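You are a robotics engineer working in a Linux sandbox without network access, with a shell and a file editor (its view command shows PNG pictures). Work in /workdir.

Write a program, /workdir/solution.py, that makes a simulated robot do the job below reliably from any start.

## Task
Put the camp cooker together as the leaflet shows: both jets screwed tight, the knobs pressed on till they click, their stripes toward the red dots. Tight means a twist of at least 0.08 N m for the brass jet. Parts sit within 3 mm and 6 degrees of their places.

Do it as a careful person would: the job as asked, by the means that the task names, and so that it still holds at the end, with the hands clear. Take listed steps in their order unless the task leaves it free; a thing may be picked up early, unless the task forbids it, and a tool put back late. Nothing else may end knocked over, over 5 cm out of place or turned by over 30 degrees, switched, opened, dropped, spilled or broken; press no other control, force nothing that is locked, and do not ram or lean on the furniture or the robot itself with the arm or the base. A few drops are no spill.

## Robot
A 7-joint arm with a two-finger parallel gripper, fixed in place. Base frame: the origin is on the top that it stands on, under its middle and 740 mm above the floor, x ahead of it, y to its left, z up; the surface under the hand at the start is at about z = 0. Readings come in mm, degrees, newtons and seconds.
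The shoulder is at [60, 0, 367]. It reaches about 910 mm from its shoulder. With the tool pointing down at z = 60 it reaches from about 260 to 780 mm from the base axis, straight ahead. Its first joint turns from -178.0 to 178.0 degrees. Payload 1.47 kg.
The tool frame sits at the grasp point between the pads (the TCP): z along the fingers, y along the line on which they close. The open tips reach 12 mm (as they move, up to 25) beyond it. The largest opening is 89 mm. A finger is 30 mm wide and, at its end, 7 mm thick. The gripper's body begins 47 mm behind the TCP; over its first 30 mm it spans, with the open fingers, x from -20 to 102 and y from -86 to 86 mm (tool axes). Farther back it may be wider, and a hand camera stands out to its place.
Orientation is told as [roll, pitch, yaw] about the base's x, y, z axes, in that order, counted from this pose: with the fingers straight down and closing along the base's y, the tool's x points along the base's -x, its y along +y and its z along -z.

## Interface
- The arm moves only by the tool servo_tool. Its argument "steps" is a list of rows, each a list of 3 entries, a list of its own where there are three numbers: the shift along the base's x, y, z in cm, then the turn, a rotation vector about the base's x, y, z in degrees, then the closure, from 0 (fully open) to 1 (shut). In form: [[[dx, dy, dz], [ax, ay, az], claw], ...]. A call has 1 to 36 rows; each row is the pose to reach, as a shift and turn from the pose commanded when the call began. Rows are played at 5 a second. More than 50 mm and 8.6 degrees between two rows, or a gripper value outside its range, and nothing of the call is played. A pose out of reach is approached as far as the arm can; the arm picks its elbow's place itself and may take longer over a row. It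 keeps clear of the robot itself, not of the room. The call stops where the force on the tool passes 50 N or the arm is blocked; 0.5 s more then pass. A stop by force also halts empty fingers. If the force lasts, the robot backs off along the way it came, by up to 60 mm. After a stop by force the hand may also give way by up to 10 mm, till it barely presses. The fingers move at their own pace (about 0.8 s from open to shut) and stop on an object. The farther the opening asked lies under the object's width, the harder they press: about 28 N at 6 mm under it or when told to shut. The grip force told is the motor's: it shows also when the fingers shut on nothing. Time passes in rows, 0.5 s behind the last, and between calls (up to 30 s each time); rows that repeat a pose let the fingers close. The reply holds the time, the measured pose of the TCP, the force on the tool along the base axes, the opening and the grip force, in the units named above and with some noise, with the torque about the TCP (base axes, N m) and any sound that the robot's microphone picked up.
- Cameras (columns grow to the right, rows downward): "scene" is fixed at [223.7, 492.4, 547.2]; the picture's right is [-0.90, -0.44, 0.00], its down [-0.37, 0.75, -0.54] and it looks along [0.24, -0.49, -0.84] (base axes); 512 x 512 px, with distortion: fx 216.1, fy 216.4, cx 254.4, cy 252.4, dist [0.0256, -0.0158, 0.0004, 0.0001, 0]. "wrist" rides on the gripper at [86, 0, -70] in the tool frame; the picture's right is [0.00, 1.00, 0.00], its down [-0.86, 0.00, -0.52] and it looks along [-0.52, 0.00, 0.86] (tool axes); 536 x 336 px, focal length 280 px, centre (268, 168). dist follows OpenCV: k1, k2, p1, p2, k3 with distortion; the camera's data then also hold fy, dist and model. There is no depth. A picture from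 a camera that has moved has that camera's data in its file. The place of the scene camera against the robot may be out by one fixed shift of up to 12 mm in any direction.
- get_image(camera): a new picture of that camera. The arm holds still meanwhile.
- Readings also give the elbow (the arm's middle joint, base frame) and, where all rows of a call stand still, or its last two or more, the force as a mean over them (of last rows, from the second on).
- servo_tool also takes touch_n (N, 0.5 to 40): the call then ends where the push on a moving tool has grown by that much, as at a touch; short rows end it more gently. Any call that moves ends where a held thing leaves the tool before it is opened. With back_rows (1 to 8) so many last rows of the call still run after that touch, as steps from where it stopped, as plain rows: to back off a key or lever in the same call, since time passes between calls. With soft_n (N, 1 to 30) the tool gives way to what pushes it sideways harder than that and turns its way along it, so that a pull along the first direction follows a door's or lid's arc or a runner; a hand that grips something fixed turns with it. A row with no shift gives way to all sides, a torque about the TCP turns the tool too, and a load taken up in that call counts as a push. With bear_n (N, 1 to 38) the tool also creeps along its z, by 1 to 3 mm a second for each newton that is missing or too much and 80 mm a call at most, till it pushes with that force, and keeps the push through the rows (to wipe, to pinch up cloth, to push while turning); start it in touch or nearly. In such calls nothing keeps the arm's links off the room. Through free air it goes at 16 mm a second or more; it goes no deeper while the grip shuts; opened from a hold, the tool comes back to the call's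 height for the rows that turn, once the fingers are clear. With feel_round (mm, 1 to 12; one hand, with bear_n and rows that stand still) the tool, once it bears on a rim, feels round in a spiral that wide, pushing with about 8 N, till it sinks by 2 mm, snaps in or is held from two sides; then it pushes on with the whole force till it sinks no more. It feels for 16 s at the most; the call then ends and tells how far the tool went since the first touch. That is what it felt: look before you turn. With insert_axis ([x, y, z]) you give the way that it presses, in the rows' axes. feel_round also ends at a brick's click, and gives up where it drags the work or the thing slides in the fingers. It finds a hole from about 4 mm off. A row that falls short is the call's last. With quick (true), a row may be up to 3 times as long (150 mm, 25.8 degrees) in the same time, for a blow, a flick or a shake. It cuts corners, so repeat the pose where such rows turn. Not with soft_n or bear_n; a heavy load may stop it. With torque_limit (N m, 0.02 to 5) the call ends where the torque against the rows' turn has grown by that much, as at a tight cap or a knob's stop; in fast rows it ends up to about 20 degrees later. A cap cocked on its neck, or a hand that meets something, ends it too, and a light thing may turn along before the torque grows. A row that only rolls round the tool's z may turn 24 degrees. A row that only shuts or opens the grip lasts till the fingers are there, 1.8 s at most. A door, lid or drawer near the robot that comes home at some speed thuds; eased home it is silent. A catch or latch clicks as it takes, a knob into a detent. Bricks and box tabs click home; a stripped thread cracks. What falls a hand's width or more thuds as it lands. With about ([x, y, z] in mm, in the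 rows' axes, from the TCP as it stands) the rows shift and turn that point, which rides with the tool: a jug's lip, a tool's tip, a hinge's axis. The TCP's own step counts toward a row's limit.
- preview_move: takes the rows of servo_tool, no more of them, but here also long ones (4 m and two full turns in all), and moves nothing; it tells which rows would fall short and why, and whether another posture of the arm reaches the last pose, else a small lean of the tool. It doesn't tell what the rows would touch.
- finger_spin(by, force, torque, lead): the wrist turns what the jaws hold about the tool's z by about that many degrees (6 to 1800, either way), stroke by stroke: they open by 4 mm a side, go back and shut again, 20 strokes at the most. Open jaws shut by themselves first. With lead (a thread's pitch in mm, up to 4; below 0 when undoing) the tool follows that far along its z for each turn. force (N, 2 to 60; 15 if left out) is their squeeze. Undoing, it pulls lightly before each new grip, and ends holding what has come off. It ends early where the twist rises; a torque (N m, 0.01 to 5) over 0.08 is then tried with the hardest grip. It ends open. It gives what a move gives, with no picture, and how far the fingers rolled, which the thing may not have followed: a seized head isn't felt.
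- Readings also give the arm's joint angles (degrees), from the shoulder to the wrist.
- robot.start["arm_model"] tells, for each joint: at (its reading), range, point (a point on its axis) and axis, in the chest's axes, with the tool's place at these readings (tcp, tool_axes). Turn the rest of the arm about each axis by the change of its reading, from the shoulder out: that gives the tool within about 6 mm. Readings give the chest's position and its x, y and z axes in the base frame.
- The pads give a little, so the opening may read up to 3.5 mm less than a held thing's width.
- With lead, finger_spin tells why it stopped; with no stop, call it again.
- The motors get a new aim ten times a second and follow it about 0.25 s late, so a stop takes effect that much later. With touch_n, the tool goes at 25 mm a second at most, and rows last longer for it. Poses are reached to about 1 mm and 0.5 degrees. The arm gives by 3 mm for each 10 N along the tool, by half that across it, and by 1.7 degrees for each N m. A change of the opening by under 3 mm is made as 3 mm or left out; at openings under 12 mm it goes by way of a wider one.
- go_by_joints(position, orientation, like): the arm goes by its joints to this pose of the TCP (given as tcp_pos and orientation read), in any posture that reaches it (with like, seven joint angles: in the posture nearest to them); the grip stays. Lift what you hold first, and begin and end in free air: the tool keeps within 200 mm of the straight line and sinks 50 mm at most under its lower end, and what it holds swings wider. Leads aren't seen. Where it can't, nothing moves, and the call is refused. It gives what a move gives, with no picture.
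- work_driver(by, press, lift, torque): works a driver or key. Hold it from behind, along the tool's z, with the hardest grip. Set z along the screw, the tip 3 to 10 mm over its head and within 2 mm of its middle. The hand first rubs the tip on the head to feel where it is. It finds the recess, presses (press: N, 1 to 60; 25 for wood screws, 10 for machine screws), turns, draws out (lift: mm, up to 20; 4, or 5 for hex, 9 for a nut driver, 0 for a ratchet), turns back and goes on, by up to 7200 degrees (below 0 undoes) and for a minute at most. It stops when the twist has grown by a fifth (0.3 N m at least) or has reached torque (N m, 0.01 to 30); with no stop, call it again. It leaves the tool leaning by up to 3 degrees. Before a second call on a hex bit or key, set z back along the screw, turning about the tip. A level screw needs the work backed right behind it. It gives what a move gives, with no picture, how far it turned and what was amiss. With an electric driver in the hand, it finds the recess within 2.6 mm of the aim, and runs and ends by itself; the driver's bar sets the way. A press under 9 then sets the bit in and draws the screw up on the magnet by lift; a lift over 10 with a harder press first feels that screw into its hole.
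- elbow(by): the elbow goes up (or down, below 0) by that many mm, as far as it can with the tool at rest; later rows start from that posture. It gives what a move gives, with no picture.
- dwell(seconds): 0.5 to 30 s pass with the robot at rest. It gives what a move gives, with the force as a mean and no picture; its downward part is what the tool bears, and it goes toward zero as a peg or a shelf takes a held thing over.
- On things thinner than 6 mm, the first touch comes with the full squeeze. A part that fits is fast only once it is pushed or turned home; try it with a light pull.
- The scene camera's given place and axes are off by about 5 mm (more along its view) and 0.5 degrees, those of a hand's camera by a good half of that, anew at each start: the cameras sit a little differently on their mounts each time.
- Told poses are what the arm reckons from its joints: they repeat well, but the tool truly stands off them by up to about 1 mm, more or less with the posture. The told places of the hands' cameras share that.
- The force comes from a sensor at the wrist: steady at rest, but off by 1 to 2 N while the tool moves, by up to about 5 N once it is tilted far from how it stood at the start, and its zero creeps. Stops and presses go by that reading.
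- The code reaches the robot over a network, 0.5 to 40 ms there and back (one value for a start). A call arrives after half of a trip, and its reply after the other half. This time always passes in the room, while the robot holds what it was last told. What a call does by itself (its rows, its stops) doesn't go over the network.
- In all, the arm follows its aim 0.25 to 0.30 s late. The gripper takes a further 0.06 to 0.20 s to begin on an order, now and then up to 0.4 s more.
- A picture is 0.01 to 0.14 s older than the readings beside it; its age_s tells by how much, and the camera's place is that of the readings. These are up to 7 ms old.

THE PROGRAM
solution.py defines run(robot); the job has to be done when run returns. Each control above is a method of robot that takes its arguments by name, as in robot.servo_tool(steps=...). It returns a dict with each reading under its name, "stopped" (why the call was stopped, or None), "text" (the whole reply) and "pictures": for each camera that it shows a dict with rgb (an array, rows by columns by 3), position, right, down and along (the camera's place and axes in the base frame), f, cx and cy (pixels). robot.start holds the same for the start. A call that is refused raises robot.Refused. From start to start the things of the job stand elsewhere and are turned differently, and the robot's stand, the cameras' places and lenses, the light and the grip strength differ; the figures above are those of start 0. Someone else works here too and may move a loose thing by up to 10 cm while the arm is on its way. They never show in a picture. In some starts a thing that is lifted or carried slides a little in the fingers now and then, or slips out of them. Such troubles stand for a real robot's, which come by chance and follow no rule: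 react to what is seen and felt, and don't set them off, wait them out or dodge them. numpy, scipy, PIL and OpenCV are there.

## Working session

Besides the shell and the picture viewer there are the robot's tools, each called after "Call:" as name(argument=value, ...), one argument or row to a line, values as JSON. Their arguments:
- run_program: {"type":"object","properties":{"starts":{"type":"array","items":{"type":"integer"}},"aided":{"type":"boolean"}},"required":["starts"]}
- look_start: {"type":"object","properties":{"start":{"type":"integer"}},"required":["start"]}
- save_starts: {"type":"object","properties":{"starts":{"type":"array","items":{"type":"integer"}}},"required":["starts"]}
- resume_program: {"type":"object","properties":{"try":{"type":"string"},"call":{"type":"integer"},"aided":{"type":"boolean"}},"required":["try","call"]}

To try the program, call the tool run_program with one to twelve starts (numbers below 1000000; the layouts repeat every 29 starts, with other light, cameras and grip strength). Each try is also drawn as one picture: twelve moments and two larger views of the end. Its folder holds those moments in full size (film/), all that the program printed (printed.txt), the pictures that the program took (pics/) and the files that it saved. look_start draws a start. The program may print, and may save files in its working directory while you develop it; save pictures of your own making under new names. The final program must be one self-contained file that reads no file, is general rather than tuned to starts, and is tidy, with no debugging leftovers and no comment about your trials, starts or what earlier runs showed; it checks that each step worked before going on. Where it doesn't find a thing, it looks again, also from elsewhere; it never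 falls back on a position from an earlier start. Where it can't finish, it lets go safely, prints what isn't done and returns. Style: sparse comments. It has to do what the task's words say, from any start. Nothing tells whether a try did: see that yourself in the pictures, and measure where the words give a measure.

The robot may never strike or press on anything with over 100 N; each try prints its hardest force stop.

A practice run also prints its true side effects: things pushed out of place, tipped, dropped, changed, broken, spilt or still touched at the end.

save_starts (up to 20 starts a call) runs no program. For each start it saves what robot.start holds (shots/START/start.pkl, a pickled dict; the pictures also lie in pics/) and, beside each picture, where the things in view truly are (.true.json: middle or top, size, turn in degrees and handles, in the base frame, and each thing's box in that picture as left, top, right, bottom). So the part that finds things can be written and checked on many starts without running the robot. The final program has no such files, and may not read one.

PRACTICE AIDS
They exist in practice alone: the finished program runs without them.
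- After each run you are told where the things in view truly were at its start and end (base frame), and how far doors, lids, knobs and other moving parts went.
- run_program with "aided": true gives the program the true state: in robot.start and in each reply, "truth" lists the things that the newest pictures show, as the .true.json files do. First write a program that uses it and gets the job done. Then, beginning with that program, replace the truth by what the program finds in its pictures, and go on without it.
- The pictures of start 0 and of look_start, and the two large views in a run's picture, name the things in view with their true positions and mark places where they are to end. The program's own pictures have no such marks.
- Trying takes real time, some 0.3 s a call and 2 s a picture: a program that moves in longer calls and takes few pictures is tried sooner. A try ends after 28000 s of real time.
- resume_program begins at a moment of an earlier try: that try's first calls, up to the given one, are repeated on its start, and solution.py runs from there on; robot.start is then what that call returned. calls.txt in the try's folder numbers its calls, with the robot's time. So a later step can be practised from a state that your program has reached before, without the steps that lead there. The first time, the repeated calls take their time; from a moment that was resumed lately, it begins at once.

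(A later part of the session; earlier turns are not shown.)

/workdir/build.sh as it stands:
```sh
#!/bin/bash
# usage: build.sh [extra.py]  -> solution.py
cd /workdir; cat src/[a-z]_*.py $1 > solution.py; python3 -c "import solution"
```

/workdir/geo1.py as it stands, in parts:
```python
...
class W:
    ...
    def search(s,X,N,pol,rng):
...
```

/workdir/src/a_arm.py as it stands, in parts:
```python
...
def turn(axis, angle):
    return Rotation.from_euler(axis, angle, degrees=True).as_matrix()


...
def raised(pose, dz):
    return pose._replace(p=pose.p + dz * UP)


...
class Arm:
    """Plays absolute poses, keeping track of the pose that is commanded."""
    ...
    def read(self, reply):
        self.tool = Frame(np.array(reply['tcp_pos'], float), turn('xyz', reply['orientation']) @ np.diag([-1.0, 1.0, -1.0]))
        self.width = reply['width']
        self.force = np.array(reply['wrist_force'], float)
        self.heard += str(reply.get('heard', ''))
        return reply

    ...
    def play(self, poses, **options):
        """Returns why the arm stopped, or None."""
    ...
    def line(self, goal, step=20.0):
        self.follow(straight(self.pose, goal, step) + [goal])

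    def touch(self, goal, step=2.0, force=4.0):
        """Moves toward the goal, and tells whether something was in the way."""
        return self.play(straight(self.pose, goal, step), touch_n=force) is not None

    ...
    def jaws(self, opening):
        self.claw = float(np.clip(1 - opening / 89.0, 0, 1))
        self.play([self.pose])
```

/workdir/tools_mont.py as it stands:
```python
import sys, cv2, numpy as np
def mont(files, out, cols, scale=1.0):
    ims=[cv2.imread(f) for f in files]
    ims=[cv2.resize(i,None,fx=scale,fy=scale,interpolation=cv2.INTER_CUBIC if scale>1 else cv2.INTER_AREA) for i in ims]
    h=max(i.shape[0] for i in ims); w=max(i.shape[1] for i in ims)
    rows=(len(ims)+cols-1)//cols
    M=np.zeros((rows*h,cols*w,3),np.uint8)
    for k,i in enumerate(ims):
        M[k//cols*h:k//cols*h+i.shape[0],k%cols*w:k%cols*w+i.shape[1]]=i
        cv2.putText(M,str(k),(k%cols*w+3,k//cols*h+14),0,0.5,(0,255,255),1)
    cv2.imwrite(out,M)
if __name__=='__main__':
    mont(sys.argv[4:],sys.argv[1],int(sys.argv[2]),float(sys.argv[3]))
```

Call:
run_program(
  starts=[0,1,3,4,6,7],
)

```text
start 0: the program ran to its end; ended at 1183 s after 722 calls; force stops 0; side effects: none; picture: runs/020_start0/film.png
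truly, at the start (base frame, mm): cooker case middle [272.0, 111.0, 39.0], turned -98.0 degrees; drip dish middle [69.0, 416.0, 7.0], turned -103.0 degrees; large burner ring middle [509.0, -414.0, 17.0], turned 88.0 degrees; large burner cap middle [179.0, -181.0, 8.0], turned -58.0 degrees; pan support middle [220.0, 365.0, 31.0], turned -90.0 degrees; drip dish middle [446.0, -167.0, 7.0], turned -93.0 degrees; small burner ring middle [342.0, -170.0, 17.0], turned -148.0 degrees; small burner cap middle [138.0, -302.0, 8.0], turned -93.0 degrees; pan support middle [463.0, -285.0, 31.0], turned 87.0 degrees; wind shield middle [400.0, 400.0, 49.0], turned -80.0 degrees; wind shield middle [441.0, 407.0, 49.0], turned -80.0 degrees; wind shield middle [483.0, 414.0, 49.0], turned -80.0 degrees; wind shield middle [524.0, 421.0, 49.0], turned -80.0 degrees; brass jet middle [241.0, -250.0, 7.0], turned 92.0 degrees; gas knob middle [264.0, -158.0, 13.0], turned -134.0 degrees; brass jet middle [271.0, -424.0, 7.0], turned -59.0 degrees
truly, at the end (base frame, mm): cooker case middle [269.0, 111.0, 39.0], turned -99.0 degrees; drip dish middle [294.0, 194.0, 62.0], turned 180.0 degrees; large burner ring middle [293.0, 195.0, 74.0], turned 169.0 degrees; large burner cap middle [293.0, 195.0, 93.0], turned 43.0 degrees; pan support middle [294.0, 195.0, 86.0], turned -99.0 degrees; drip dish middle [270.0, 38.0, 62.0], turned -71.0 degrees; small burner ring middle [270.0, 36.0, 74.0], turned -107.0 degrees; small burner cap middle [271.0, 37.0, 93.0], turned -2.0 degrees; pan support middle [271.0, 37.0, 86.0], turned 81.0 degrees; wind shield middle [302.0, 273.0, 98.0], turned 171.0 degrees; wind shield middle [371.0, 180.0, 97.0], turned -99.0 degrees; wind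 shield middle [352.0, 32.0, 106.0], turned -99.0 degrees; wind shield middle [259.0, -69.0, 38.0], turned 171.0 degrees; gas knob middle [201.0, 209.0, 70.0], turned -99.0 degrees; gas knob middle [177.0, 51.0, 70.0], turned -99.0 degrees; cooker leaflet middle [655.0, 72.0, 133.0], turned -85.0 degrees
[47 59s] SURVEY 16 of 16 [276.1 117.5   0.1] -98.4 [ 2.9  0.7 -2.6  0.1 -0.4  0.2] [558.  60.   0.]
[115 148s] TROUBLE the brass jet does not go into its seat
[212 372s] TROUBLE the brass jet does not go into its seat
[277 575s] STOP servo_tool stopped in row 5: the held thing left the tool; the commanded pose is now the measured one [460.7, -126
[277 575s] TROUBLE stopped in row 5: the held thing left the tool; the commanded pose is now the measured one
[311 613s] SURVEY 13 of 13 [273.6 117.3   0.5] -98.7 [ 2.9  0.7 -2.6  0.1 -0.4  0.2] [560.  56.   0.]
[617 1036s] TROUBLE the wind shield does not go into its seat
END 1182.6 todo []

start 1: the program ran to its end; ended at 893 s after 543 calls; force stops 0; side effects: none; picture: runs/020_start1/film.png
truly, at the start (base frame, mm): cooker case middle [351.0, 59.0, 39.0], turned -107.0 degrees; drip dish middle [312.0, 544.0, 7.0], turned 102.0 degrees; large burner ring middle [315.0, -477.0, 17.0], turned -54.0 degrees; large burner cap middle [165.0, -400.0, 8.0], turned -10.0 degrees; pan support middle [62.0, 320.0, 31.0], turned -16.0 degrees; drip dish middle [435.0, -272.0, 7.0], turned -112.0 degrees; small burner ring middle [247.0, -222.0, 17.0], turned 168.0 degrees; small burner cap middle [254.0, -380.0, 8.0], turned 148.0 degrees; pan support middle [450.0, -444.0, 31.0], turned 154.0 degrees; wind shield middle [244.0, 368.0, 49.0], turned -94.0 degrees; wind shield middle [286.0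, 365.0, 49.0], turned -94.0 degrees; wind shield middle [328.0, 362.0, 49.0], turned -94.0 degrees; wind shield middle [370.0, 359.0, 49.0], turned -94.0 degrees; gas knob middle [23.0, -282.0, 13.0], turned -66.0 degrees; gas knob middle [540.0, -293.0, 13.0], turned 34.0 degrees; cooker leaflet middle [641.0, 11.0, 133.0], turned -89.0 degrees
truly, at the end (base frame, mm): cooker case middle [350.0, 59.0, 39.0], turned -107.0 degrees; drip dish middle [386.0, 138.0, 62.0], turned 36.0 degrees; large burner ring middle [387.0, 139.0, 74.0], turned 29.0 degrees; large burner cap middle [386.0, 139.0, 93.0], turned 93.0 degrees; pan support middle [387.0, 140.0, 86.0], turned -107.0 degrees; drip dish middle [341.0, -15.0, 62.0], turned -89.0 degrees; small burner ring middle [341.0, -14.0, 74.0], turned -149.0 degrees; small burner cap middle [342.0, -14.0, 93.0], turned -159.0 degrees; pan support middle [340.0, -14.0, 86.0], turned 164.0 degrees; wind shield middle [416.0, 274.0, 19.0], turned 170.0 degrees; wind shield middle [314.0, -93.0, 97.0], turned 163.0 degrees; wind shield middle [477.0, 140.0, 109.0], turned -108.0 degrees; wind shield middle [412.0, 24.0, 94.0], turned -107.0 degrees; gas knob middle [251.0, 13.0, 70.0], turned -107.0 degrees; gas knob middle [297.0, 166.0, 70.0], turned -107.0 degrees; cooker leaflet middle [641.0, 11.0, 133.0], turned -89.0 degrees
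[47 58s] SURVEY 16 of 16 [354.8  64.7   0.1] -106.9 [-1.1  0.7  2.1 -0.3 -0.   0.3] [546.  12.   0.]
[79 207s] BRASS JET [ 159.4 -166.4] cost 11 lean 9 detour r192 b-59 t0 r305 b-70 t0
END 893.3 todo []

start 3: the program ran to its end; ended at 939 s after 543 calls; force stops 0; side effects: none; picture: runs/020_start3/film.png
truly, at the start (base frame, mm): cooker case middle [377.0, 146.0, 39.0], turned -97.0 degrees; drip dish middle [277.0, 563.0, 7.0], turned -166.0 degrees; large burner ring middle [397.0, -220.0, 17.0], turned -149.0 degrees; large burner cap middle [230.0, -324.0, 8.0], turned -14.0 degrees; pan support middle [70.0, 367.0, 31.0], turned 130.0 degrees; drip dish middle [593.0, -209.0, 7.0], turned 106.0 degrees; small burner ring middle [217.0, -209.0, 17.0], turned 101.0 degrees; small burner cap middle [278.0, -125.0, 8.0], turned -67.0 degrees; pan support middle [460.0, -361.0, 31.0], turned 35.0 degrees; wind shield middle [370.0, 492.0, 49.0], turned -88.0 degrees; wind shield middle [412.0, 493.0, 49.0], turned -88.0 degrees; wind shield middle [454.0, 495.0, 49.0], turned -88.0 degrees; wind shield middle [496.0, 496.0, 49.0], turned -88.0 degrees; gas knob middle [416.0, -83.0, 13.0], turned 5.0 degrees; gas knob middle [91.0, -189.0, 13.0], turned -70.0 degrees; cooker leaflet middle [650.0, 112.0, 133.0], turned -96.0 degrees
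truly, at the end (base frame, mm): cooker case middle [376.0, 146.0, 39.0], turned -97.0 degrees; drip dish middle [379.0, 72.0, 62.0], turned 130.0 degrees; large burner ring middle [398.0, 231.0, 74.0], turned -89.0 degrees; large burner cap middle [398.0, 231.0, 93.0], turned 79.0 degrees; pan support middle [378.0, 72.0, 86.0], turned -7.0 degrees; drip dish middle [399.0, 230.0, 62.0], turned 139.0 degrees; small burner ring middle [379.0, 72.0, 74.0], turned 164.0 degrees; small burner cap middle [380.0, 72.0, 93.0], turned -24.0 degrees; pan support middle [399.0, 231.0, 86.0], turned 83.0 degrees; wind shield middle [529.0, 192.0, 10.0], turned -97.0 degrees; wind shield middle [517.0, 78.0, 12.0], turned -98.0 degrees; wind shield middle [404.0, 309.0, 98.0], turned 173.0 degrees; wind shield middle [357.0, -49.0, 29.0], turned 173.0 degrees; gas knob middle [305.0, 242.0, 70.0], turned -97.0 degrees; gas knob middle [286.0, 83.0, 70.0], turned -97.0 degrees; cooker leaflet middle [654.0, 111.0, 133.0], turned -96.0 degrees
[47 60s] SURVEY 16 of 16 [379.  152.   -0.2] -96.5 [ 2.  -0.8 -1.1 -0.   0.2  0.1] [548. 120.   0.]
[78 203s] BRASS JET [208.5 -10.8] cost 16 lean 18 detour r147 b-3 t-16 r454 b69 t0
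[358 674s] TROUBLE the knob does not click
[395 724s] GAS KNOB [  89.7 -188.8] cost 11 lean 9 detour r189 b-81 t16 r374 b-23 t0
END 939.2 todo []

start 4: the program ran to its end; ended at 852 s after 474 calls; force stops 0; side effects: none; picture: runs/020_start4/film.png
truly, at the start (base frame, mm): cooker case middle [282.0, 174.0, 39.0], turned -101.0 degrees; drip dish middle [77.0, 551.0, 7.0], turned -175.0 degrees; large burner ring middle [437.0, -289.0, 17.0], turned -109.0 degrees; large burner cap middle [324.0, -318.0, 8.0], turned -120.0 degrees; pan support middle [210.0, 455.0, 31.0], turned -58.0 degrees; drip dish middle [463.0, -97.0, 7.0], turned -82.0 degrees; small burner ring middle [308.0, -142.0, 17.0], turned -98.0 degrees; small burner cap middle [621.0, -93.0, 8.0], turned -82.0 degrees; pan support middle [581.0, -261.0, 31.0], turned -139.0 degrees; wind shield middle [364.0, 471.0, 49.0], turned -88.0 degrees; wind shield middle [406.0, 472.0, 49.0], turned -88.0 degrees; wind shield middle [448.0, 473.0, 49.0], turned -88.0 degrees; wind shield middle [490.0, 474.0, 49.0], turned -88.0 degrees; brass jet middle [467.0, 120.0, 7.0], turned -27.0 degrees; gas knob middle [221.0, -55.0, 13.0], turned 162.0 degrees; brass jet middle [479.0, 30.0, 7.0], turned -156.0 degrees
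truly, at the end (base frame, mm): cooker case middle [280.0, 174.0, 39.0], turned -101.0 degrees; drip dish middle [277.0, 99.0, 62.0], turned 103.0 degrees; large burner ring middle [309.0, 257.0, 74.0], turned -20.0 degrees; large burner cap middle [309.0, 257.0, 93.0], turned -21.0 degrees; pan support middle [277.0, 100.0, 86.0], turned -101.0 degrees; drip dish middle [308.0, 257.0, 62.0], turned -3.0 degrees; small burner ring middle [278.0, 100.0, 74.0], turned -39.0 degrees; small burner cap middle [278.0, 100.0, 93.0], turned 57.0 degrees; pan support middle [309.0, 257.0, 86.0], turned -11.0 degrees; wind shield middle [364.0, 471.0, 49.0], turned -88.0 degrees; wind shield middle [406.0, 472.0, 49.0], turned -88.0 degrees; wind shield middle [448.0, 473.0, 49.0], turned -88.0 degrees; wind shield middle [490.0, 474.0, 49.0], turned -88.0 degrees; gas knob middle [221.0, -55.0, 13.0], turned 162.0 degrees; gas knob middle [373.0, -217.0, 13.0], turned 146.0 degrees
[47 60s] SURVEY 16 of 16 [285.7 180.1   0.1] -100.9 [-1.   3.7  1.6 -0.1  0.1  0.1] [566. 192.   0.]
[274 572s] GAS KNOB [ 109.8 -186. ] cost 11 lean 9 detour r190 b-74 t-7 r377 b-34 t30
[321 643s] TROUBLE the knob does not click
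[357 691s] TROUBLE the knob does not click
[393 738s] TROUBLE the knob does not click
[429 784s] TROUBLE the knob does not click
[465 832s] TROUBLE the knob does not click
END 852.0 todo ['gas knob', 'gas knob', 'wind shield', 'wind shield', 'wind shield', 'wind shield']

start 6: the program ran to its end; ended at 1085 s after 690 calls; force stops 0; side effects: none; picture: runs/020_start6/film.png
truly, at the start (base frame, mm): cooker case middle [273.0, 56.0, 39.0], turned -94.0 degrees; drip dish middle [93.0, 538.0, 7.0], turned -42.0 degrees; large burner ring middle [377.0, -439.0, 17.0], turned 21.0 degrees; large burner cap middle [313.0, -333.0, 8.0], turned -173.0 degrees; pan support middle [176.0, 374.0, 31.0], turned -38.0 degrees; drip dish middle [447.0, -288.0, 7.0], turned 63.0 degrees; small burner ring middle [352.0, -180.0, 17.0], turned -170.0 degrees; small burner cap middle [43.0, -309.0, 8.0], turned 74.0 degrees; pan support middle [607.0, -329.0, 31.0], turned -20.0 degrees; wind shield middle [327.0, 334.0, 49.0], turned -58.0 degrees; wind shield middle [363.0, 356.0, 49.0], turned -58.0 degrees; wind shield middle [398.0, 379.0, 49.0], turned -58.0 degrees; wind shield middle [434.0, 401.0, 49.0], turned -58.0 degrees; gas knob middle [273.0, -169.0, 13.0], turned -104.0 degrees; gas knob middle [286.0, -237.0, 13.0], turned 110.0 degrees
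truly, at the end (base frame, mm): cooker case middle [272.0, 57.0, 39.0], turned -94.0 degrees; drip dish middle [279.0, -17.0, 62.0], turned -138.0 degrees; large burner ring middle [291.0, 143.0, 74.0], turned 107.0 degrees; large burner cap middle [292.0, 144.0, 93.0], turned -87.0 degrees; pan support middle [280.0, -17.0, 86.0], turned -94.0 degrees; drip dish middle [290.0, 143.0, 62.0], turned 109.0 degrees; small burner ring middle [280.0, -17.0, 74.0], turned -125.0 degrees; small burner cap middle [280.0, -17.0, 93.0], turned 160.0 degrees; pan support middle [291.0, 143.0, 86.0], turned -4.0 degrees; wind shield middle [292.0, 224.0, 98.0], turned 176.0 degrees; wind shield middle [280.0, -198.0, 6.0], turned -177.0 degrees; wind shield middle [458.0, 141.0, 2.0], turned -90.0 degrees; gas knob middle [185.0, -11.0, 70.0], turned -93.0 degrees; gas knob middle [196.0, 149.0, 70.0], turned -94.0 degrees; shield rack middle [379.0, 367.0, 13.0], turned -58.0 degrees
[47 60s] SURVEY 16 of 16 [277.2  63.9   0.4] -93.9 [-1.3 -0.5 -1.3 -0.1  0.3  0.1] [516. 104.   0.]
[315 643s] GAS KNOB [ 273.8 -168.7] cost 28 lean 0 detour r272 b-38 t-36 r377 b-37 t30
[440 804s] TROUBLE the wind shield does not sit in its place
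[444 808s] TROUBLE the wind shield is not where it was
[478 844s] SURVEY 2 of 3 [275.4  63.9  -0.6] -93.9 [-1.3 -0.5 -1.3 -0.1  0.3  0.1] [518. 100.   0.]
[551 941s] TROUBLE no wind shield was found
[585 978s] SURVEY 0 of 1 [276.6  63.4   1.3] -94.0 [-1.3 -0.5 -1.3 -0.1  0.3  0.1] [516. 108.   0.]
[585 978s] TROUBLE no wind shield was found
[619 1011s] SURVEY 0 of 1 [275.8  64.2  -0.3] -93.8 [-1.3 -0.5 -1.3 -0.1  0.3  0.1] [516. 108.   0.]
[619 1011s] TROUBLE no wind shield was found
[653 1046s] SURVEY 0 of 1 [276.6  63.2   1.1] -94.0 [-1.3 -0.5 -1.3 -0.1  0.3  0.1] [516. 108.   0.]
[653 1046s] TROUBLE no wind shield was found
[687 1080s] SURVEY 0 of 1 [276.2  64.5  -0.1] -93.9 [-1.3 -0.5 -1.3 -0.1  0.3  0.1] [516. 108.   0.]
[687 1080s] TROUBLE no wind shield was found
END 1085.0 todo ['wind shield']

start 7: the program ran to its end; ended at 861 s after 482 calls; force stops 0; side effects: none; picture: runs/020_start7/film.png
truly, at the start (base frame, mm): cooker case middle [295.0, 206.0, 39.0], turned 92.0 degrees; drip dish middle [123.0, 615.0, 7.0], turned -114.0 degrees; large burner ring middle [425.0, -232.0, 17.0], turned 164.0 degrees; large burner cap middle [159.0, -140.0, 8.0], turned 10.0 degrees; pan support middle [75.0, 337.0, 31.0], turned 122.0 degrees; drip dish middle [477.0, -88.0, 7.0], turned 84.0 degrees; small burner ring middle [295.0, -46.0, 17.0], turned 114.0 degrees; small burner cap middle [376.0, -77.0, 8.0], turned 41.0 degrees; pan support middle [537.0, -253.0, 31.0], turned 178.0 degrees; wind shield middle [242.0, 502.0, 49.0], turned -80.0 degrees; wind shield middle [284.0, 509.0, 49.0], turned -80.0 degrees; wind shield middle [325.0, 517.0, 49.0], turned -80.0 degrees; wind shield middle [366.0, 524.0, 49.0], turned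 -80.0 degrees; gas knob middle [232.0, -202.0, 13.0], turned -59.0 degrees; gas knob middle [215.0, -49.0, 13.0], turned 84.0 degrees; cooker leaflet middle [582.0, 223.0, 133.0], turned -93.0 degrees
truly, at the end (base frame, mm): cooker case middle [295.0, 206.0, 39.0], turned 92.0 degrees; drip dish middle [285.0, 118.0, 62.0], turned 178.0 degrees; large burner ring middle [286.0, 118.0, 74.0], turned -135.0 degrees; large burner cap middle [286.0, 118.0, 93.0], turned 82.0 degrees; pan support middle [281.0, 279.0, 86.0], turned 92.0 degrees; drip dish middle [280.0, 278.0, 62.0], turned 155.0 degrees; small burner ring middle [281.0, 278.0, 74.0], turned 176.0 degrees; small burner cap middle [281.0, 278.0, 93.0], turned 102.0 degrees; pan support middle [286.0, 118.0, 86.0], turned -178.0 degrees; wind shield middle [242.0, 502.0, 49.0], turned -80.0 degrees; wind shield middle [284.0, 509.0, 49.0], turned -80.0 degrees; wind shield middle [325.0, 517.0, 49.0], turned -80.0 degrees; wind shield middle [366.0, 524.0, 49.0], turned -80.0 degrees; gas knob middle [380.0, 121.0, 70.0], turned 92.0 degrees; gas knob middle [223.0, -51.0, 13.0], turned 85.0 degrees; cooker leaflet middle [582.0, 223.0, 133.0], turned -93.0 degrees
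[47 63s] SURVEY 16 of 16 [292.8 198.7  -0.1] 91.5 [ 2.  -2.7 -5.5 -0.2  0.2 -0.2] [480. 230.   0.]
[330 647s] TROUBLE the knob does not click
[364 695s] TROUBLE the knob does not click
[406 749s] TROUBLE the knob does not click
[440 796s] TROUBLE the knob does not click
[474 843s] TROUBLE the knob does not click
END 861.3 todo ['gas knob', 'wind shield', 'wind shield', 'wind shield', 'wind shield']
```

```bash
cd /workdir; grep -n -A60 "WIND SHIELD" runs/020_start1/log.txt | cut -d- -f2- | cut -c1-130 | head -48; echo; grep -A24 -m2 "GAS KNOB" runs/020_start4/log.txt | cut -c1-130 | head -50
```

```text
48
[362 677s]     find_again [-0.2  0.1  0. ] [-0.  -0.  -0.7] 0.65
[367 682s]     take [-0.4  0.2 -0. ] [-0.   0.   0.1] 0.51
[367 682s]     take [ 3.4 -2.1 -0.9] [1.6 2.  0.1] 0.76
[368 683s]     width 5.7
[372 690s]     check_load [-6.2 -0.3  1.2] [ 0.  -3.3 -0.1] 0.71
[372 690s]     check_case [-0.   0.3 -0.5] [-0.  -0.  -0.1] 0.51
[375 694s]     touch [-0.1 -0.  17.5] [-0.2  0.   0.6] w 5.7
[379 698s]     touch [ 1.1  0.9 16.8] [-0.4 -0.3  0.2] w 5.7
[383 702s]     touch [-0.8 -0.7 24.9] [-0.4 -0.6  0. ] w 5.7
[387 706s]     touch [ 0.3  0.4 23.7] [ 0.  -0.4 -0.3] w 5.7
[391 710s]     touch [ 0.4  0.1 23.7] [-0.4  0.1  0.9] w 5.7
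[395 714s]     touch [-0.4  0.1 22.6] [-0.8  0.1  0.9] w 5.7
[399 718s]     touch [ 0.7 -0.4 23. ] [-0.4 -0.3  1.4] w 5.7
[403 722s]     touch [-0.7  0.1 23.2] [-0.4 -0.6  0.8] w 5.7
[407 728s]     touch [-0.3 -0.4  4.7] [-0.7 -0.1  0.7] w 5.7
[411 732s]     check_seated [0.3 0.2 0. ] [ 0.  -0.  -0.5] 0.35
19 t2
[415 737s]     find_again [ 0.2 -0.5 -0. ] [ 0.  -0.   0.4] 0.85
[420 742s]     take [-0. -0. -0.] [ 0.  -0.   0.4] 0.73
[420 742s]     take [ 3.3 -1.3  0.3] [0.9 2.  0.1] 0.78
[421 744s]     width 5.7
[426 752s]     check_load [-0.6  0.5  2.6] [-0.3  0.4 -0.2] 0.86
[426 752s]     check_case [-0.6 -0.5  0.2] [ 0. -0.  0.] 0.61
[429 758s]     touch [ 0.5 -0.4  2.2] [-0.6 -0.3  0.8] w 5.7
[433 761s]     check_seated [ 1.2  0.8 -0. ] [-0. -0. -0.] 0.65
153:[433 761s] WIND SHIELD [327.6 360.8] cost 1 lean 0  r449 b53 t34 r418 b15 t57
[438 768s]     find_again [ 0.2 -0.6  0. ] [0.  0.  1.3] 0.90
[443 774s]     take [ 0.2  0.9 -0. ] [ 0.  -0.   0.2] 0.64
[443 774s]     take [ 0.6 -0.4 -0.7] [0.3 0.3 0.1] 0.68
[444 775s]     width 5.7
[448 783s]     check_load [-5.6 -1.3  0.7] [ 0.7 -3.9  0.1] 0.74
[448 783s]     check_case [-0.7  0.5 -0.2] [-0. -0. -0.] 0.49
[451 787s]     touch [ 0.3  0.2 17.1] [-0.5 -0.3  1. ] w 5.7
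[455 792s]     touch [ 0.2 -0.1 16.3] [-0.7 -0.4  1.3] w 5.7
[459 797s]     touch [ 0.2 -0.1 16.2] [ 0.  -0.5  0.3] w 5.7
[463 802s]     touch [-0.1 -0.3 16. ] [-0.4 -0.7  0.4] w 5.7
[467 806s]     touch [-0.3  0.  16.6] [-0.2 -0.6  0.5] w 5.7
[471 811s]     touch [ 0.1  0.8 15.7] [-0.3 -0.2  1.4] w 5.7
[475 816s]     touch [ 0.2 -0.4 15.2] [-0.8 -0.5  1. ] w 5.7
[479 820s]     touch [-0.  -0.1 15.2] [-0.4 -0.4  0.4] w 5.7
[483 825s]     touch [ 0.2 -0.  14.4] [-0.3 -0.4  0.6] w 5.7
[487 830s]     touch [ 0.1  0.7 15.2] [-0.4 -0.9  0.7] w 5.7
[491 835s]     touch [-0.2 -0.1 14.9] [-0.4  0.  -0.2] w 5.7
[495 840s]     touch [ 0.6 -0.7 13.4] [-0.5 -0.8  0.6] w 5.7
[499 844s]     check_seated [ 0.9 -0.3  0.1] [-0.  0.  0.] 0.79
5 t78
[503 849s]     find_again [-7.6 -0.6  0. ] [ 0.  -0.  -1.9] 0.55

[274 572s] GAS KNOB [ 109.8 -186. ] cost 11 lean 9 detour r190 b-74 t-7 r377 b-34 t30
[279 586s]     find_again [ 0.4 -0.5 -0.1] [0.9 0.  5.8] 0.81
[284 592s]     take [ 0.1 -0.2 -0. ] [0.1 0.  0.9] 0.43
[284 592s]     take [0.5 0.9 0.6] [-2.1  5.5  0.4] 0.59
[285 593s]     width 30.8
[289 604s]     touch [-0.2 -0.9  3.3] [0.4 0.1 0.5] w 30.8
[291 607s] GAS KNOB [ 371.9 -216.4] cost 2 lean 0  r379 b-34 t-89 r316 b60 t-71
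[295 614s]     find_again [ 0.3  0.5 -0. ] [-0.   0.   0.2] 0.89
[300 619s]     take [ 0.1 -0.4  0. ] [-0.  -0.  -0.7] 0.25
[300 619s]     take [-0.9 -0.   1.4] [-0.5  0.4 -0.1] 0.39
[301 620s]     width 9.9
[306 629s]     check_load [-0.6  0.1  0.2] [-0.  -0.6 -0. ] 0.40
[306 629s]     check_case [ 0.4 -0.3 -0. ] [ 0.  0. -0.] 0.80
[309 633s]     touch [ 1.  -0.2  5.6] [0.4 0.3 1.3] w 9.9
[321 643s] TROUBLE the knob does not click
[327 656s]     touch [0.7 0.2 3.8] [0.3 0.2 0.8] w 9.9
[329 659s] GAS KNOB [ 372.  -216.2] cost 2 lean 0  r379 b-34 t-90 r316 b60 t-71
[331 663s]     find_again [0.  0.3 0. ] [-0.   0.  -1.3] 0.88
[336 668s]     take [0.1 0.2 0. ] [-0.   0.  -0.2] 0.22
[336 668s]     take [-1.   0.3  1.4] [-0.3  0.3 -0. ] 0.34
[337 669s]     width 9.9
[342 677s]     check_load [-0.4 -0.2  0.5] [ 0.2 -0.5 -0. ] 0.37
[342 677s]     check_case [-0.3  0.1  0.1] [0. 0. 0.] 0.79
[345 681s]     touch [0.6 0.  5.7] [1.1 0.2 1.2] w 9.9
[357 691s] TROUBLE the knob does not click
[363 705s]     touch [ 0.4 -0.   4.1] [0.1 0.4 1.2] w 9.9
[365 707s] GAS KNOB [ 372.2 -216.1] cost 2 lean 0  r379 b-34 t-88 r316 b60 t-71
[367 710s]     find_again [0.1 0.2 0. ] [ 0.  -0.   0.4] 0.79
[372 715s]     take [ 0.1 -0.  -0. ] [ 0. -0.  1.] 0.34
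[372 715s]     take [-0.8 -0.1  1.5] [0.7 0.9 0.1] 0.49
[373 716s]     width 9.9
```

```bash
cd /workdir; python3 tools_mont.py v/a.png 4 0.72 $(ls runs/020_start1/pics/*wrist.png | tail -16)
```

```text
(no output)
```

View /workdir/v/a.png

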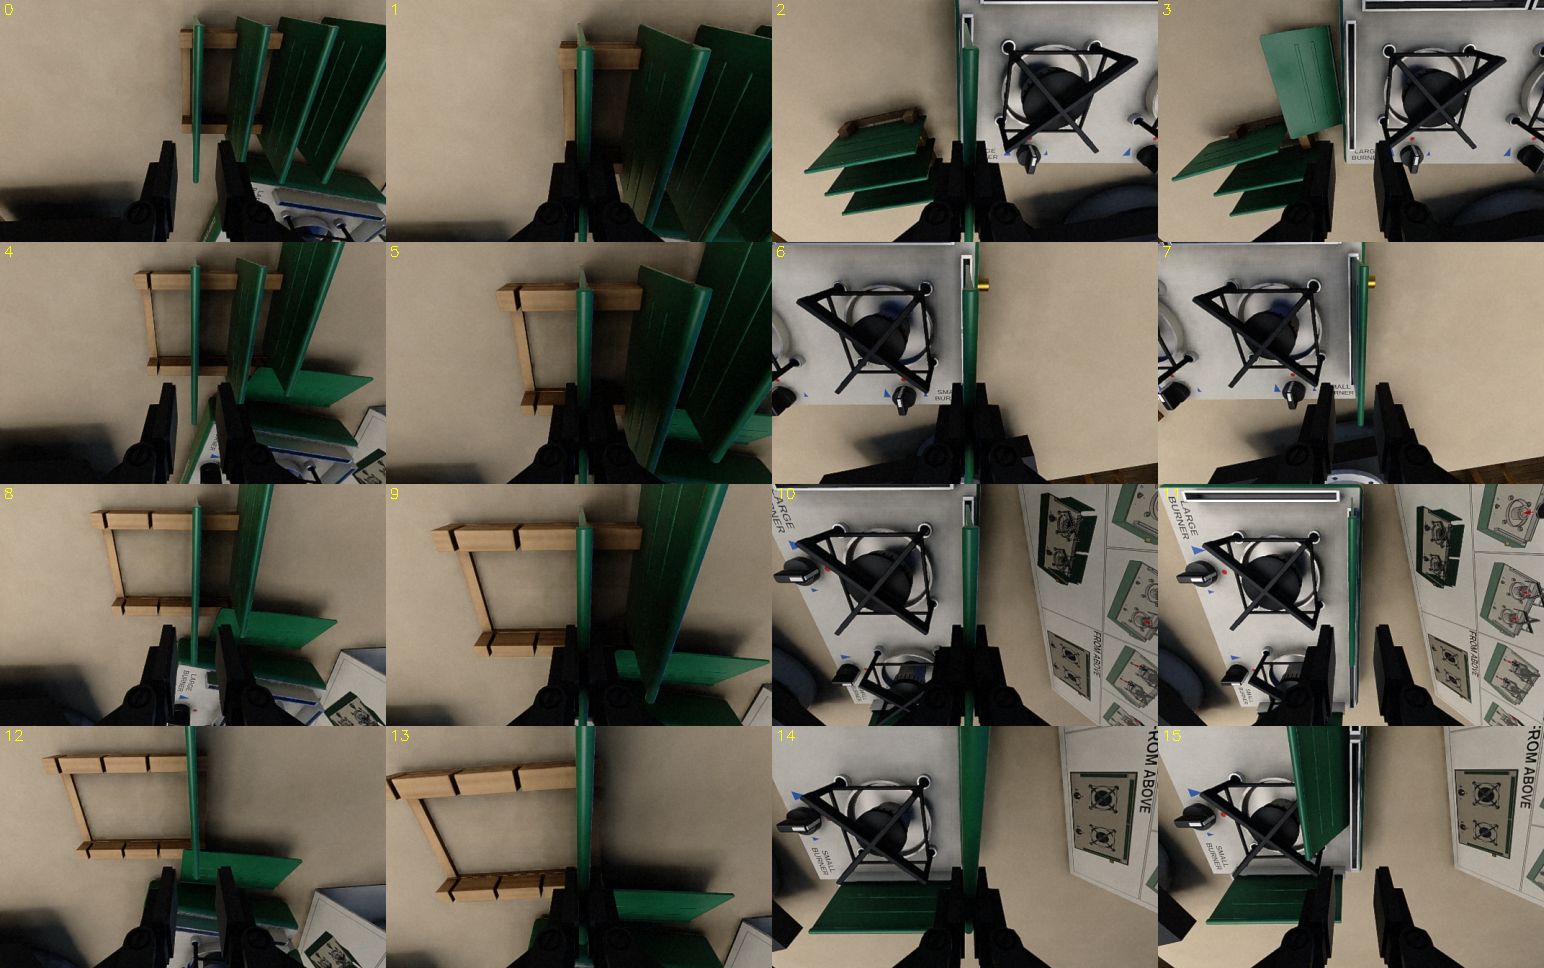

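```bash
cd /workdir
python3 - <<'E'
import re,glob
for f in sorted(glob.glob('/workdir/runs/020_start*/log.txt')):
    L=open(f).read().split('\n'); name=''; print(f[14:25])
    for i,l in enumerate(L):
        m=re.search(r'\] ([A-Z ]{6,}) \[',l)
        if m and 'SURVEY' not in l: name=m.group(1).split()[-1]
        if 'check_load' in l and name!='SHIELD':
            v=[float(x) for x in re.findall(r'-?\d+\.\d*',l.split('check_load')[1])]
            t=[x for x in L[i:i+4] if 'touch' in x]
            h=float(re.findall(r'-?\d+\.\d*',t[0].split('touch')[1])[2])-5 if t else 99
            if max(map(abs,v[:3]))>1.3 or max(map(abs,v[3:6]))>2: print('  ',name,v,'touch %.1f'%h)
E
grep -m1 -A22 "BRASS JET" runs/020_start0/log.txt | cut -c1-110; grep -B2 -A8 "spin" runs/020_start0/log.txt | grep -E "touch|spin|seated"| cut -c1-130; grep -B8 -A6 "left the tool" runs/020_start0/log.txt | cut -c1-220
```

```text
020_start0/
   JET [1.5, 0.1, -1.8, -0.1, -1.2, -0.0, 1.0] touch 5.6
   RING [1.6, -0.0, -1.4, -0.5, 0.8, 0.0, 0.84] touch 0.8
   KNOB [-0.1, -0.3, 2.8, -0.3, 1.2, -0.0, 0.76] touch 1.0
020_start1/
   DISH [1.8, 0.2, 1.7, -0.1, 2.0, 0.1, 0.51] touch 12.3
   RING [2.1, -0.2, -1.3, 0.3, 1.2, -0.0, 0.86] touch 3.0
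   KNOB [-0.9, 0.1, 4.2, -0.7, 1.5, -0.0, 0.61] touch -0.8
   KNOB [-0.3, -0.0, 2.5, -1.3, -2.8, -0.3, 0.63] touch 0.3
020_start3/
   JET [-1.3, 0.0, 1.4, 0.0, 0.2, -0.0, 1.0] touch 6.3
   JET [-2.2, 0.1, 1.5, -0.0, -0.0, 0.0, 1.0] touch 6.8
   RING [2.0, -0.2, -1.3, 0.0, 0.9, -0.0, 0.88] touch 13.4
   KNOB [-1.5, -0.2, 3.9, -0.3, 5.3, 0.0, 0.76] touch 5.6
   KNOB [-0.9, -0.1, 1.6, 0.1, 0.5, 0.0, 0.68] touch 7.0
020_start4/
   RING [0.8, -0.3, 0.1, 0.2, 2.2, -0.0, 0.74] touch -0.4
020_start6/
   RING [2.6, -0.5, -1.2, 0.3, 0.7, -0.0, 0.78] touch 0.5
020_start7/
   RING [1.4, -0.4, -0.5, 0.4, 1.3, -0.0, 0.88] touch 0.3
   KNOB [-0.9, 0.1, 1.2, -0.6, 2.2, 0.1, 0.57] touch 0.3
   KNOB [-1.0, 0.0, -0.7, 0.1, -3.9, 0.0, 0.63] touch 3.0
   KNOB [-0.2, -0.1, -0.3, 0.2, -2.7, 0.0, 0.78] touch 9.4
   KNOB [-0.2, -0.2, -0.8, 0.3, -2.7, -0.0, 0.76] touch 2.6
   KNOB [-0.4, 0.2, -0.7, 0.1, -2.4, -0.0, 0.69] touch 0.9
[47 59s] BRASS JET [ 270.9 -425. ] cost 2 lean 0  r474 b-63 t3 r306 b39 t2
[52 78s]     find_again [-0.6 -0.8 -0. ] [-0.  0.  0.] 1.00
[57 82s]     take [-0.5  0.1  0. ] [-0.  0.  0.] 0.50
[57 82s]     take [-1.6 -0.   1.4] [-0.1 -1.1 -0. ] 0.50
[58 84s]     width 16.0
[63 94s]     check_load [ 1.5  0.1 -1.8] [-0.1 -1.2 -0. ] 1.00
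[63 94s]     check_case [ 0.2  0.  -0.2] [-0.  0. -0.] 0.92
[66 98s]     touch [ 0.4  0.7 10.6] [-0.1  0.8  0. ] w 15.7
[70 102s]     touch [-0.6 -0.5 10.7] [ 0.2  1.6 -1.8] w 15.7
[74 106s]     touch [ 0.6 -0.1 14.5] [0.2 0.6 0.2] w 15.7
[78 110s]     touch [-0.5  0.6 14.5] [0.2 0.2 0.1] w 15.7
[82 114s]     touch [ 0.6 -0.1 14.2] [-0.2  0.2 -0.1] w 15.7
[86 118s]     touch [ 0.1 -0.4 14.4] [-0.1  0.2 -0.1] w 15.7
[90 122s]     touch [ 0.1 -0.4 14.3] [0.1 0.2 0. ] w 15.7
[94 126s]     touch [-0.5 -0.2 14.3] [0.2 0.5 0. ] w 15.7
[98 130s]     touch [ 0.2  0.6 14.2] [-0.3  0.1  0.8] w 15.7
[102 134s]     touch [-0.1  0.1 14.1] [0.1 0.3 0.6] w 15.7
[106 138s]     touch [-0.7 -0.3 13.8] [0.3 0.2 0.2] w 15.7
[110 142s]     touch [ 1.   0.5 13.9] [0.3 0.4 0. ] w 15.7
[114 146s]     touch [-0.6 -0.3 14. ] [0.5 0.7 0.3] w 15.7
[115 148s] TROUBLE the brass jet does not go into its seat
[121 160s]     touch [0.5 0.1 5.3] [-0.2  0.4  0.6] w 15.7
[123 162s] BRASS JET [ 271.8 -424.1] cost 2 lean 0  r474 b-63 t3 r307 b39 t2
[139 186s]     touch [0.2 0.  8.6] [ 0.5  1.  -3.1] w 15.7
[140 247s] spin [295.4, 195.6, 96.1] None 1050.0 7 [-0.05, 0.0, 0.0] 24.3
[141 291s] spin [295.7, 195.6, 95.2] the twist at the wrist rose to the torque asked for 428.0 5 [-0.06, -0.03, 0.0] 24.3
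[145 295s]     check_seated [-0.   0.4 -0. ] [0. 0. 0.] 1.00
[234 404s]     touch [ 0.5 -0.3 12.7] [-0.3  0.  -0.6] w 15.7
[238 409s]     touch [-1.2 -0.5  9.4] [-1.   0.  -1.2] w 15.4
[239 471s] spin [270.5, 37.4, 101.1] None 1020.0 7 [-0.03, -0.03, -0.02] 24.3
[240 525s] spin [270.3, 37.0, 99.6] the twist at the wrist rose to the torque asked for 577.0 6 [0.0, -0.03, -0.01] 24.3
[244 529s]     check_seated [-1.1 -2.3  0. ] [-0.  0. -0.] 1.00
[259 552s]     check_case [-1.9 -0.5 -0.3] [ 0.  -0.   0.6] 0.79
[262 557s]     touch [-0.1  0.8  4.2] [-0.5  0.5  0.3] w 5.1
[266 561s]     check_seated [0.8 1.1 0. ] [-0.  0.  0.] 0.82
[266 561s] DRIP DISH [ 446.5 -168.1] cost 3 lean 0  r421 b-17 t-2 r223 b20 t-19
[270 567s]     find_again [-0.3 -0.5 -0. ] [-0. -0. -0.] 0.92
[275 572s]     take [ 0.  -1.4  0. ] [-0. -0. -0.] 0.88
[275 572s]     take [ 0.2 -1.  -0.2] [-0.2 -0.  -0. ] 0.92
[276 573s]     width 5.1
[277 575s] STOP servo_tool stopped in row 5: the held thing left the tool; the commanded pose is now the measured one [460.7, -126.9, 118.9] [-0.1, 0.6, -0.5] [-17.2, 14.1, -0.3, 139.6, 0.1, 26.1, 2.3] 
[277 575s] TROUBLE stopped in row 5: the held thing left the tool; the commanded pose is now the measured one
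[311 613s] SURVEY 13 of 13 [273.6 117.3   0.5] -98.7 [ 2.9  0.7 -2.6  0.1 -0.4  0.2] [560.  56.   0.]
[311 613s] DRIP DISH [ 452.9 -153.1] cost 3 lean 0  r422 b-15 t-4 r224 b20 t-19
[315 628s]     find_again [-0.4 -0.5 -0. ] [-0. -0. -0.] 0.93
[320 633s]     take [-0.3 -0.5 -0. ] [-0. -0. -0.] 0.86
[320 633s]     take [ 0.3 -0.9 -0.4] [-0.1  0.  -0. ] 0.92
[321 634s]     width 5.1
```

```bash
cd /workdir; grep -m1 -A9 "BRASS JET" runs/020_start7/log.txt | cut -c1-130; for s in 1 3 4 6 7; do grep -B1 "spin.*None" runs/020_start$s/log.txt | grep -E "touch" | cut -c1-60; grep spin runs/020_start$s/log.txt | sed 's/the twist at the wrist rose to the torque asked for/T/' | cut -c1-90; done
cat > xj.py <<'E'
np.set_printoptions(precision=1, suppress=True, linewidth=200)
def run(robot):
    A=Arm(robot); A.claw=1.0; q=A.pose; print(q)
    for dy in (0,1,-1):
        out=[]
        for dx in (-2.4,-1.6,-.8,0,.8,1.6,2.4):
            a=q._replace(p=q.p+turn('z',q.heading)@[dx,dy,0]); A.line(a); A.touch(raised(a,-13),1.0,3); e=(A.tool.p-q.p)@turn('z',q.heading)
            A.line(raised(A.pose,2),1); f=A.force[2]; A.line(a,5)
            out.append('(%.1f %.1f) %.1f f%.0f'%(*e,f))
        print(' | '.join(out),A.width)
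E
./build.sh xj.py; sed -n 58,70p runs/020_start7/calls.txt
```

```text
[47 63s] BRASS JET [ 113.7 -294. ] cost 2 lean 0  r298 b-79 t0 r255 b27 t3
[52 81s]     find_again [0.1 0.1 0. ] [ 0. -0. -0.] 1.00
[57 86s]     take [-0.   0.7  0. ] [ 0.  0. -0.] 0.55
[57 86s]     take [ 0.3  0.3 -0.2] [-0.1  1.1  0. ] 0.55
[58 87s]     width 15.6
[63 97s]     check_load [-0.9 -0.3  0.4] [ 0.2 -0.1 -0. ] 0.95
[63 97s]     check_case [ 0.1  0.3 -0.1] [0. 0. 0.] 1.00
[66 100s]     touch [-0.1  0.3  9.2] [-1.  -0.4  0.1] w 15.6
[67 162s] spin [286.1, 118.0, 98.5] None 1070.0 7 [-0.01, -0.12, -0.01] 24.4
[68 204s] spin [286.0, 118.0, 98.1] the twist at the wrist rose to the torque asked for 363.0 5 [0.04, -0.11, 0.0] 24.4
[73 100s]     touch [-0.2  0.5  7.6] [0.1 0.  0.7] w 15.9
[111 253s]     touch [-0.2  0.3  8.7] [-0.5 -0.4  1. ] w 15.
[74 161s] spin [386.2, 138.4, 96.9] None 1080.0 7 [0.03, -0.03, 0.01] 24.8
[75 203s] spin [386.5, 138.2, 94.9] T 337.0 5 [0.02, -0.03, 0.02] 24.3
[112 314s] spin [340.1, -14.4, 97.7] None 1050.0 7 [0.02, 0.02, 0.01] 24.3
[113 356s] spin [340.0, -14.3, 95.7] T 364.0 5 [0.05, 0.0, 0.01] 24.3
[72 103s]     touch [-0.1  0.1  7.9] [ 0.2 -0.3  0. ] w 15.7
[138 282s]     touch [-0.3  0.3  7.8] [ 1.2 -0.8 -2.7] w 15.
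[73 165s] spin [398.0, 229.6, 98.0] None 1080.0 7 [0.05, 0.05, 0.0] 24.3
[74 199s] spin [398.6, 229.5, 97.0] T 335.0 4 [0.03, 0.02, -0.01] 24.3
[139 343s] spin [377.9, 71.3, 98.6] None 1060.0 7 [0.09, -0.03, 0.01] 24.8
[140 396s] spin [377.2, 71.1, 95.7] T 543.0 6 [0.08, -0.07, 0.0] 24.3
[72 100s]     touch [0.6 0.2 9. ] [ 0.4 -0.2  0.6] w 16.0
[95 223s]     touch [-0.5 -0.5  8.8] [ 0.5  0.2 -3.2] w 16.0
[73 162s] spin [310.5, 257.0, 96.8] None 1080.0 7 [0.02, 0.01, 0.01] 24.7
[74 197s] spin [309.7, 257.2, 95.7] T 329.0 4 [0.02, -0.01, 0.01] 24.3
[96 284s] spin [277.6, 99.8, 97.0] None 1050.0 7 [0.02, 0.06, 0.0] 24.7
[97 329s] spin [277.3, 100.0, 94.6] T 496.0 5 [0.02, 0.03, 0.0] 24.3
[74 105s]     touch [0.4 0.3 8.5] [ 0.4  0.7 -2.7] w 15.1
[106 250s]     touch [ 0.1 -0.1  8.1] [ 1.6 -0.1 -6.1] w 15.
[75 167s] spin [291.0, 142.5, 99.1] None 1060.0 7 [0.02, -0.08, 0.01] 24.3
[76 213s] spin [290.9, 143.1, 96.5] T 502.0 5 [0.01, -0.04, 0.01] 24.3
[107 311s] spin [280.1, -17.0, 100.5] None 970.0 6 [-0.02, -0.02, 0.01] 24.3
[108 356s] spin [280.6, -17.3, 99.5] T 519.0 5 [0.04, 0.02, 0.0] 24.3
[66 100s]     touch [-0.1  0.3  9.2] [-1.  -0.4  0.1] w 15.6
[90 233s]     touch [-0.2 -0.3  9.4] [-0.9 -0.1  0.6] w 16.1
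[67 162s] spin [286.1, 118.0, 98.5] None 1070.0 7 [-0.01, -0.12, -0.01] 24.4
[68 204s] spin [286.0, 118.0, 98.1] T 363.0 5 [0.04, -0.11, 0.0] 24.4
[91 294s] spin [282.0, 278.2, 97.0] None 1080.0 7 [0.04, -0.09, 0.0] 25.2
[92 329s] spin [281.7, 277.9, 95.8] T 319.0 4 [0.06, -0.16, -0.01] 25.2
58 86.9 s servo_tool
59 89.3 s servo_tool
60 91.9 s go_by_joints
61 94.0 s go_by_joints
62 96.8 s servo_tool
63 96.8 s get_image
64 98.0 s servo_tool
65 98.8 s servo_tool
66 100.5 s servo_tool
67 161.8 s finger_spin
68 204.4 s finger_spin
69 205.7 s servo_tool
70 206.9 s servo_tool
```

Call:
resume_program(
  try="020_start7",
  call=65,
)

```text
start 7: the program ran to its end; ended at 212 s after 84 calls; force stops 0; side effects: ck jet1 is still touched; picture: runs/021_start7/film.png
truly, at the start (base frame, mm): cooker case middle [295.0, 206.0, 39.0], turned 92.0 degrees; drip dish middle [123.0, 615.0, 7.0], turned -114.0 degrees; large burner ring middle [425.0, -232.0, 17.0], turned 164.0 degrees; large burner cap middle [159.0, -140.0, 8.0], turned 10.0 degrees; pan support middle [75.0, 337.0, 31.0], turned 122.0 degrees; drip dish middle [477.0, -88.0, 7.0], turned 84.0 degrees; small burner ring middle [295.0, -46.0, 17.0], turned 114.0 degrees; small burner cap middle [376.0, -77.0, 8.0], turned 41.0 degrees; pan support middle [537.0, -253.0, 31.0], turned 178.0 degrees; wind shield middle [242.0, 502.0, 49.0], turned -80.0 degrees; wind shield middle [284.0, 509.0, 49.0], turned -80.0 degrees; wind shield middle [325.0, 517.0, 49.0], turned -80.0 degrees; wind shield middle [366.0, 524.0, 49.0], turned -80.0 degrees; gas knob middle [232.0, -202.0, 13.0], turned -59.0 degrees; gas knob middle [215.0, -49.0, 13.0], turned 84.0 degrees; cooker leaflet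 middle [582.0, 223.0, 133.0], turned -93.0 degrees
truly, at the end (base frame, mm): cooker case middle [295.0, 206.0, 39.0], turned 91.0 degrees; drip dish middle [123.0, 615.0, 7.0], turned -114.0 degrees; large burner ring middle [425.0, -232.0, 17.0], turned 164.0 degrees; large burner cap middle [159.0, -140.0, 8.0], turned 10.0 degrees; pan support middle [75.0, 337.0, 31.0], turned 122.0 degrees; drip dish middle [477.0, -88.0, 7.0], turned 84.0 degrees; small burner ring middle [295.0, -46.0, 17.0], turned 114.0 degrees; small burner cap middle [376.0, -77.0, 8.0], turned 41.0 degrees; pan support middle [537.0, -253.0, 31.0], turned 178.0 degrees; wind shield middle [242.0, 502.0, 49.0], turned -80.0 degrees; wind shield middle [284.0, 509.0, 49.0], turned -80.0 degrees; wind shield middle [325.0, 517.0, 49.0], turned -80.0 degrees; wind shield middle [366.0, 524.0, 49.0], turned -80.0 degrees; gas knob middle [232.0, -202.0, 13.0], turned -59.0 degrees; brass jet middle [288.0, 119.0, 89.0], turned 54.0 degrees; gas knob middle [215.0, -49.0, 13.0], turned 84.0 degrees
Pose(p=array([286. , 118.5, 108.5]), heading=np.float64(31.3998254669862), lean=np.float64(0.09999999999999999))
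(-1.8 -0.8) -3.5 f-0 | (-2.1 0.1) -3.8 f-0 | (-0.5 0.1) -7.5 f-1 | (-0.9 0.3) -7.8 f0 | (1.8 -0.3) -4.0 f0 | (2.0 -0.3) -3.8 f-0 | (2.0 -0.2) -4.1 f0 15.6
(-2.6 1.1) -3.9 f0 | (-1.9 1.4) -4.0 f-0 | (-0.2 0.7) -4.5 f0 | (-0.4 0.8) -5.0 f-0 | (1.4 0.9) -4.0 f-0 | (1.6 1.0) -4.4 f0 | (1.8 1.7) -4.4 f-0 15.6
(-2.0 -1.5) -4.1 f0 | (-1.9 -0.5) -4.3 f-0 | (-0.2 -1.5) -4.2 f0 | (-0.4 -0.8) -5.0 f-0 | (0.8 -1.1) -4.3 f0 | (2.1 -1.4) -4.6 f0 | (1.7 -1.2) -4.8 f-0 15.6
```

```bash
cd /workdir; cat > xk.py <<'E'
np.set_printoptions(precision=1, suppress=True, linewidth=200)
def run(robot):
    A=Arm(robot); A.claw=1.0; q=A.pose; print(q)
    for k in range(1,18):
        st=A.play([raised(q,-k)]); print(k,A.tool.p-q.p,A.force,A.width,A.heard,st)
        if st or A.force[2]>42 or A.heard: break
    A.line(q); A.jaws(28); A.line(raised(q,50)); robot.get_image(camera='wrist')
E
./build.sh xk.py
```

```text
(no output)
```

Call:
resume_program(
  try="020_start4",
  call=309,
)

```text
start 4: the program ran to its end; ended at 646 s after 15 calls; force stops 0; side effects: none; picture: runs/022_start4/film.png
truly, at the start (base frame, mm): cooker case middle [282.0, 174.0, 39.0], turned -101.0 degrees; drip dish middle [77.0, 551.0, 7.0], turned -175.0 degrees; large burner ring middle [437.0, -289.0, 17.0], turned -109.0 degrees; large burner cap middle [324.0, -318.0, 8.0], turned -120.0 degrees; pan support middle [210.0, 455.0, 31.0], turned -58.0 degrees; drip dish middle [463.0, -97.0, 7.0], turned -82.0 degrees; small burner ring middle [308.0, -142.0, 17.0], turned -98.0 degrees; small burner cap middle [621.0, -93.0, 8.0], turned -82.0 degrees; pan support middle [581.0, -261.0, 31.0], turned -139.0 degrees; wind shield middle [364.0, 471.0, 49.0], turned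 -88.0 degrees; wind shield middle [406.0, 472.0, 49.0], turned -88.0 degrees; wind shield middle [448.0, 473.0, 49.0], turned -88.0 degrees; wind shield middle [490.0, 474.0, 49.0], turned -88.0 degrees; brass jet middle [467.0, 120.0, 7.0], turned -27.0 degrees; gas knob middle [221.0, -55.0, 13.0], turned 162.0 degrees; brass jet middle [479.0, 30.0, 7.0], turned -156.0 degrees
truly, at the end (base frame, mm): cooker case middle [280.0, 174.0, 39.0], turned -101.0 degrees; drip dish middle [278.0, 99.0, 62.0], turned 103.0 degrees; large burner ring middle [309.0, 257.0, 74.0], turned -21.0 degrees; large burner cap middle [310.0, 257.0, 93.0], turned -21.0 degrees; pan support middle [277.0, 100.0, 86.0], turned -101.0 degrees; drip dish middle [308.0, 257.0, 62.0], turned -3.0 degrees; small burner cap middle [278.0, 100.0, 93.0], turned 57.0 degrees; pan support middle [309.0, 257.0, 86.0], turned -11.0 degrees; wind shield middle [364.0, 471.0, 49.0], turned -88.0 degrees; wind shield middle [406.0, 472.0, 49.0], turned -88.0 degrees; wind shield middle [448.0, 473.0, 49.0], turned -88.0 degrees; wind shield middle [490.0, 474.0, 49.0], turned -88.0 degrees; gas knob middle [217.0, 275.0, 70.0], turned -101.0 degrees; shield rack middle [426.0, 473.0, 13.0], turned -88.0 degrees; cooker leaflet middle [659.0, 184.0, 133.0], turned -92.0 degrees
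Pose(p=array([217.9, 274.8,  94.9]), heading=np.float64(-11.300000000000017), lean=np.float64(-3.1060104311167156e-18))
1 [ 0.1  0.2 -0.1] [ 0.1 -0.3  3.8] 9.9  None
2 [ 0.2  0.5 -0.1] [-0.6 -1.3  7. ] 9.9  None
3 [ 0.1  0.3 -0.1] [ 0.7 -3.   9.4] 9.9  None
4 [ 0.1  0.5 -0.2] [-1.3 -3.7 13. ] 9.9  None
5 [ 0.1  0.5 -0.2] [-0.5 -4.3 15.2] 9.9  None
6 [ 0.1  0.5 -0.2] [-0.9 -5.1 18.1] 9.9  None
7 [ 0.1  0.8 -0.5] [-1.4 -6.  21.3] 9.9  None
8 [ 0.1  0.8 -0.5] [-1.8 -7.1 24.4] 9.9  None
9 [ 0.1  0.8 -0.5] [-2.4 -8.2 27.6] 9.9  None
10 [ 0.1  0.9 -0.6] [-2.7 -9.1 30.7] 9.9  None
11 [-0.1  0.1 -1.4] [-5.2 -9.9 32.2] 9.9 snap None
```

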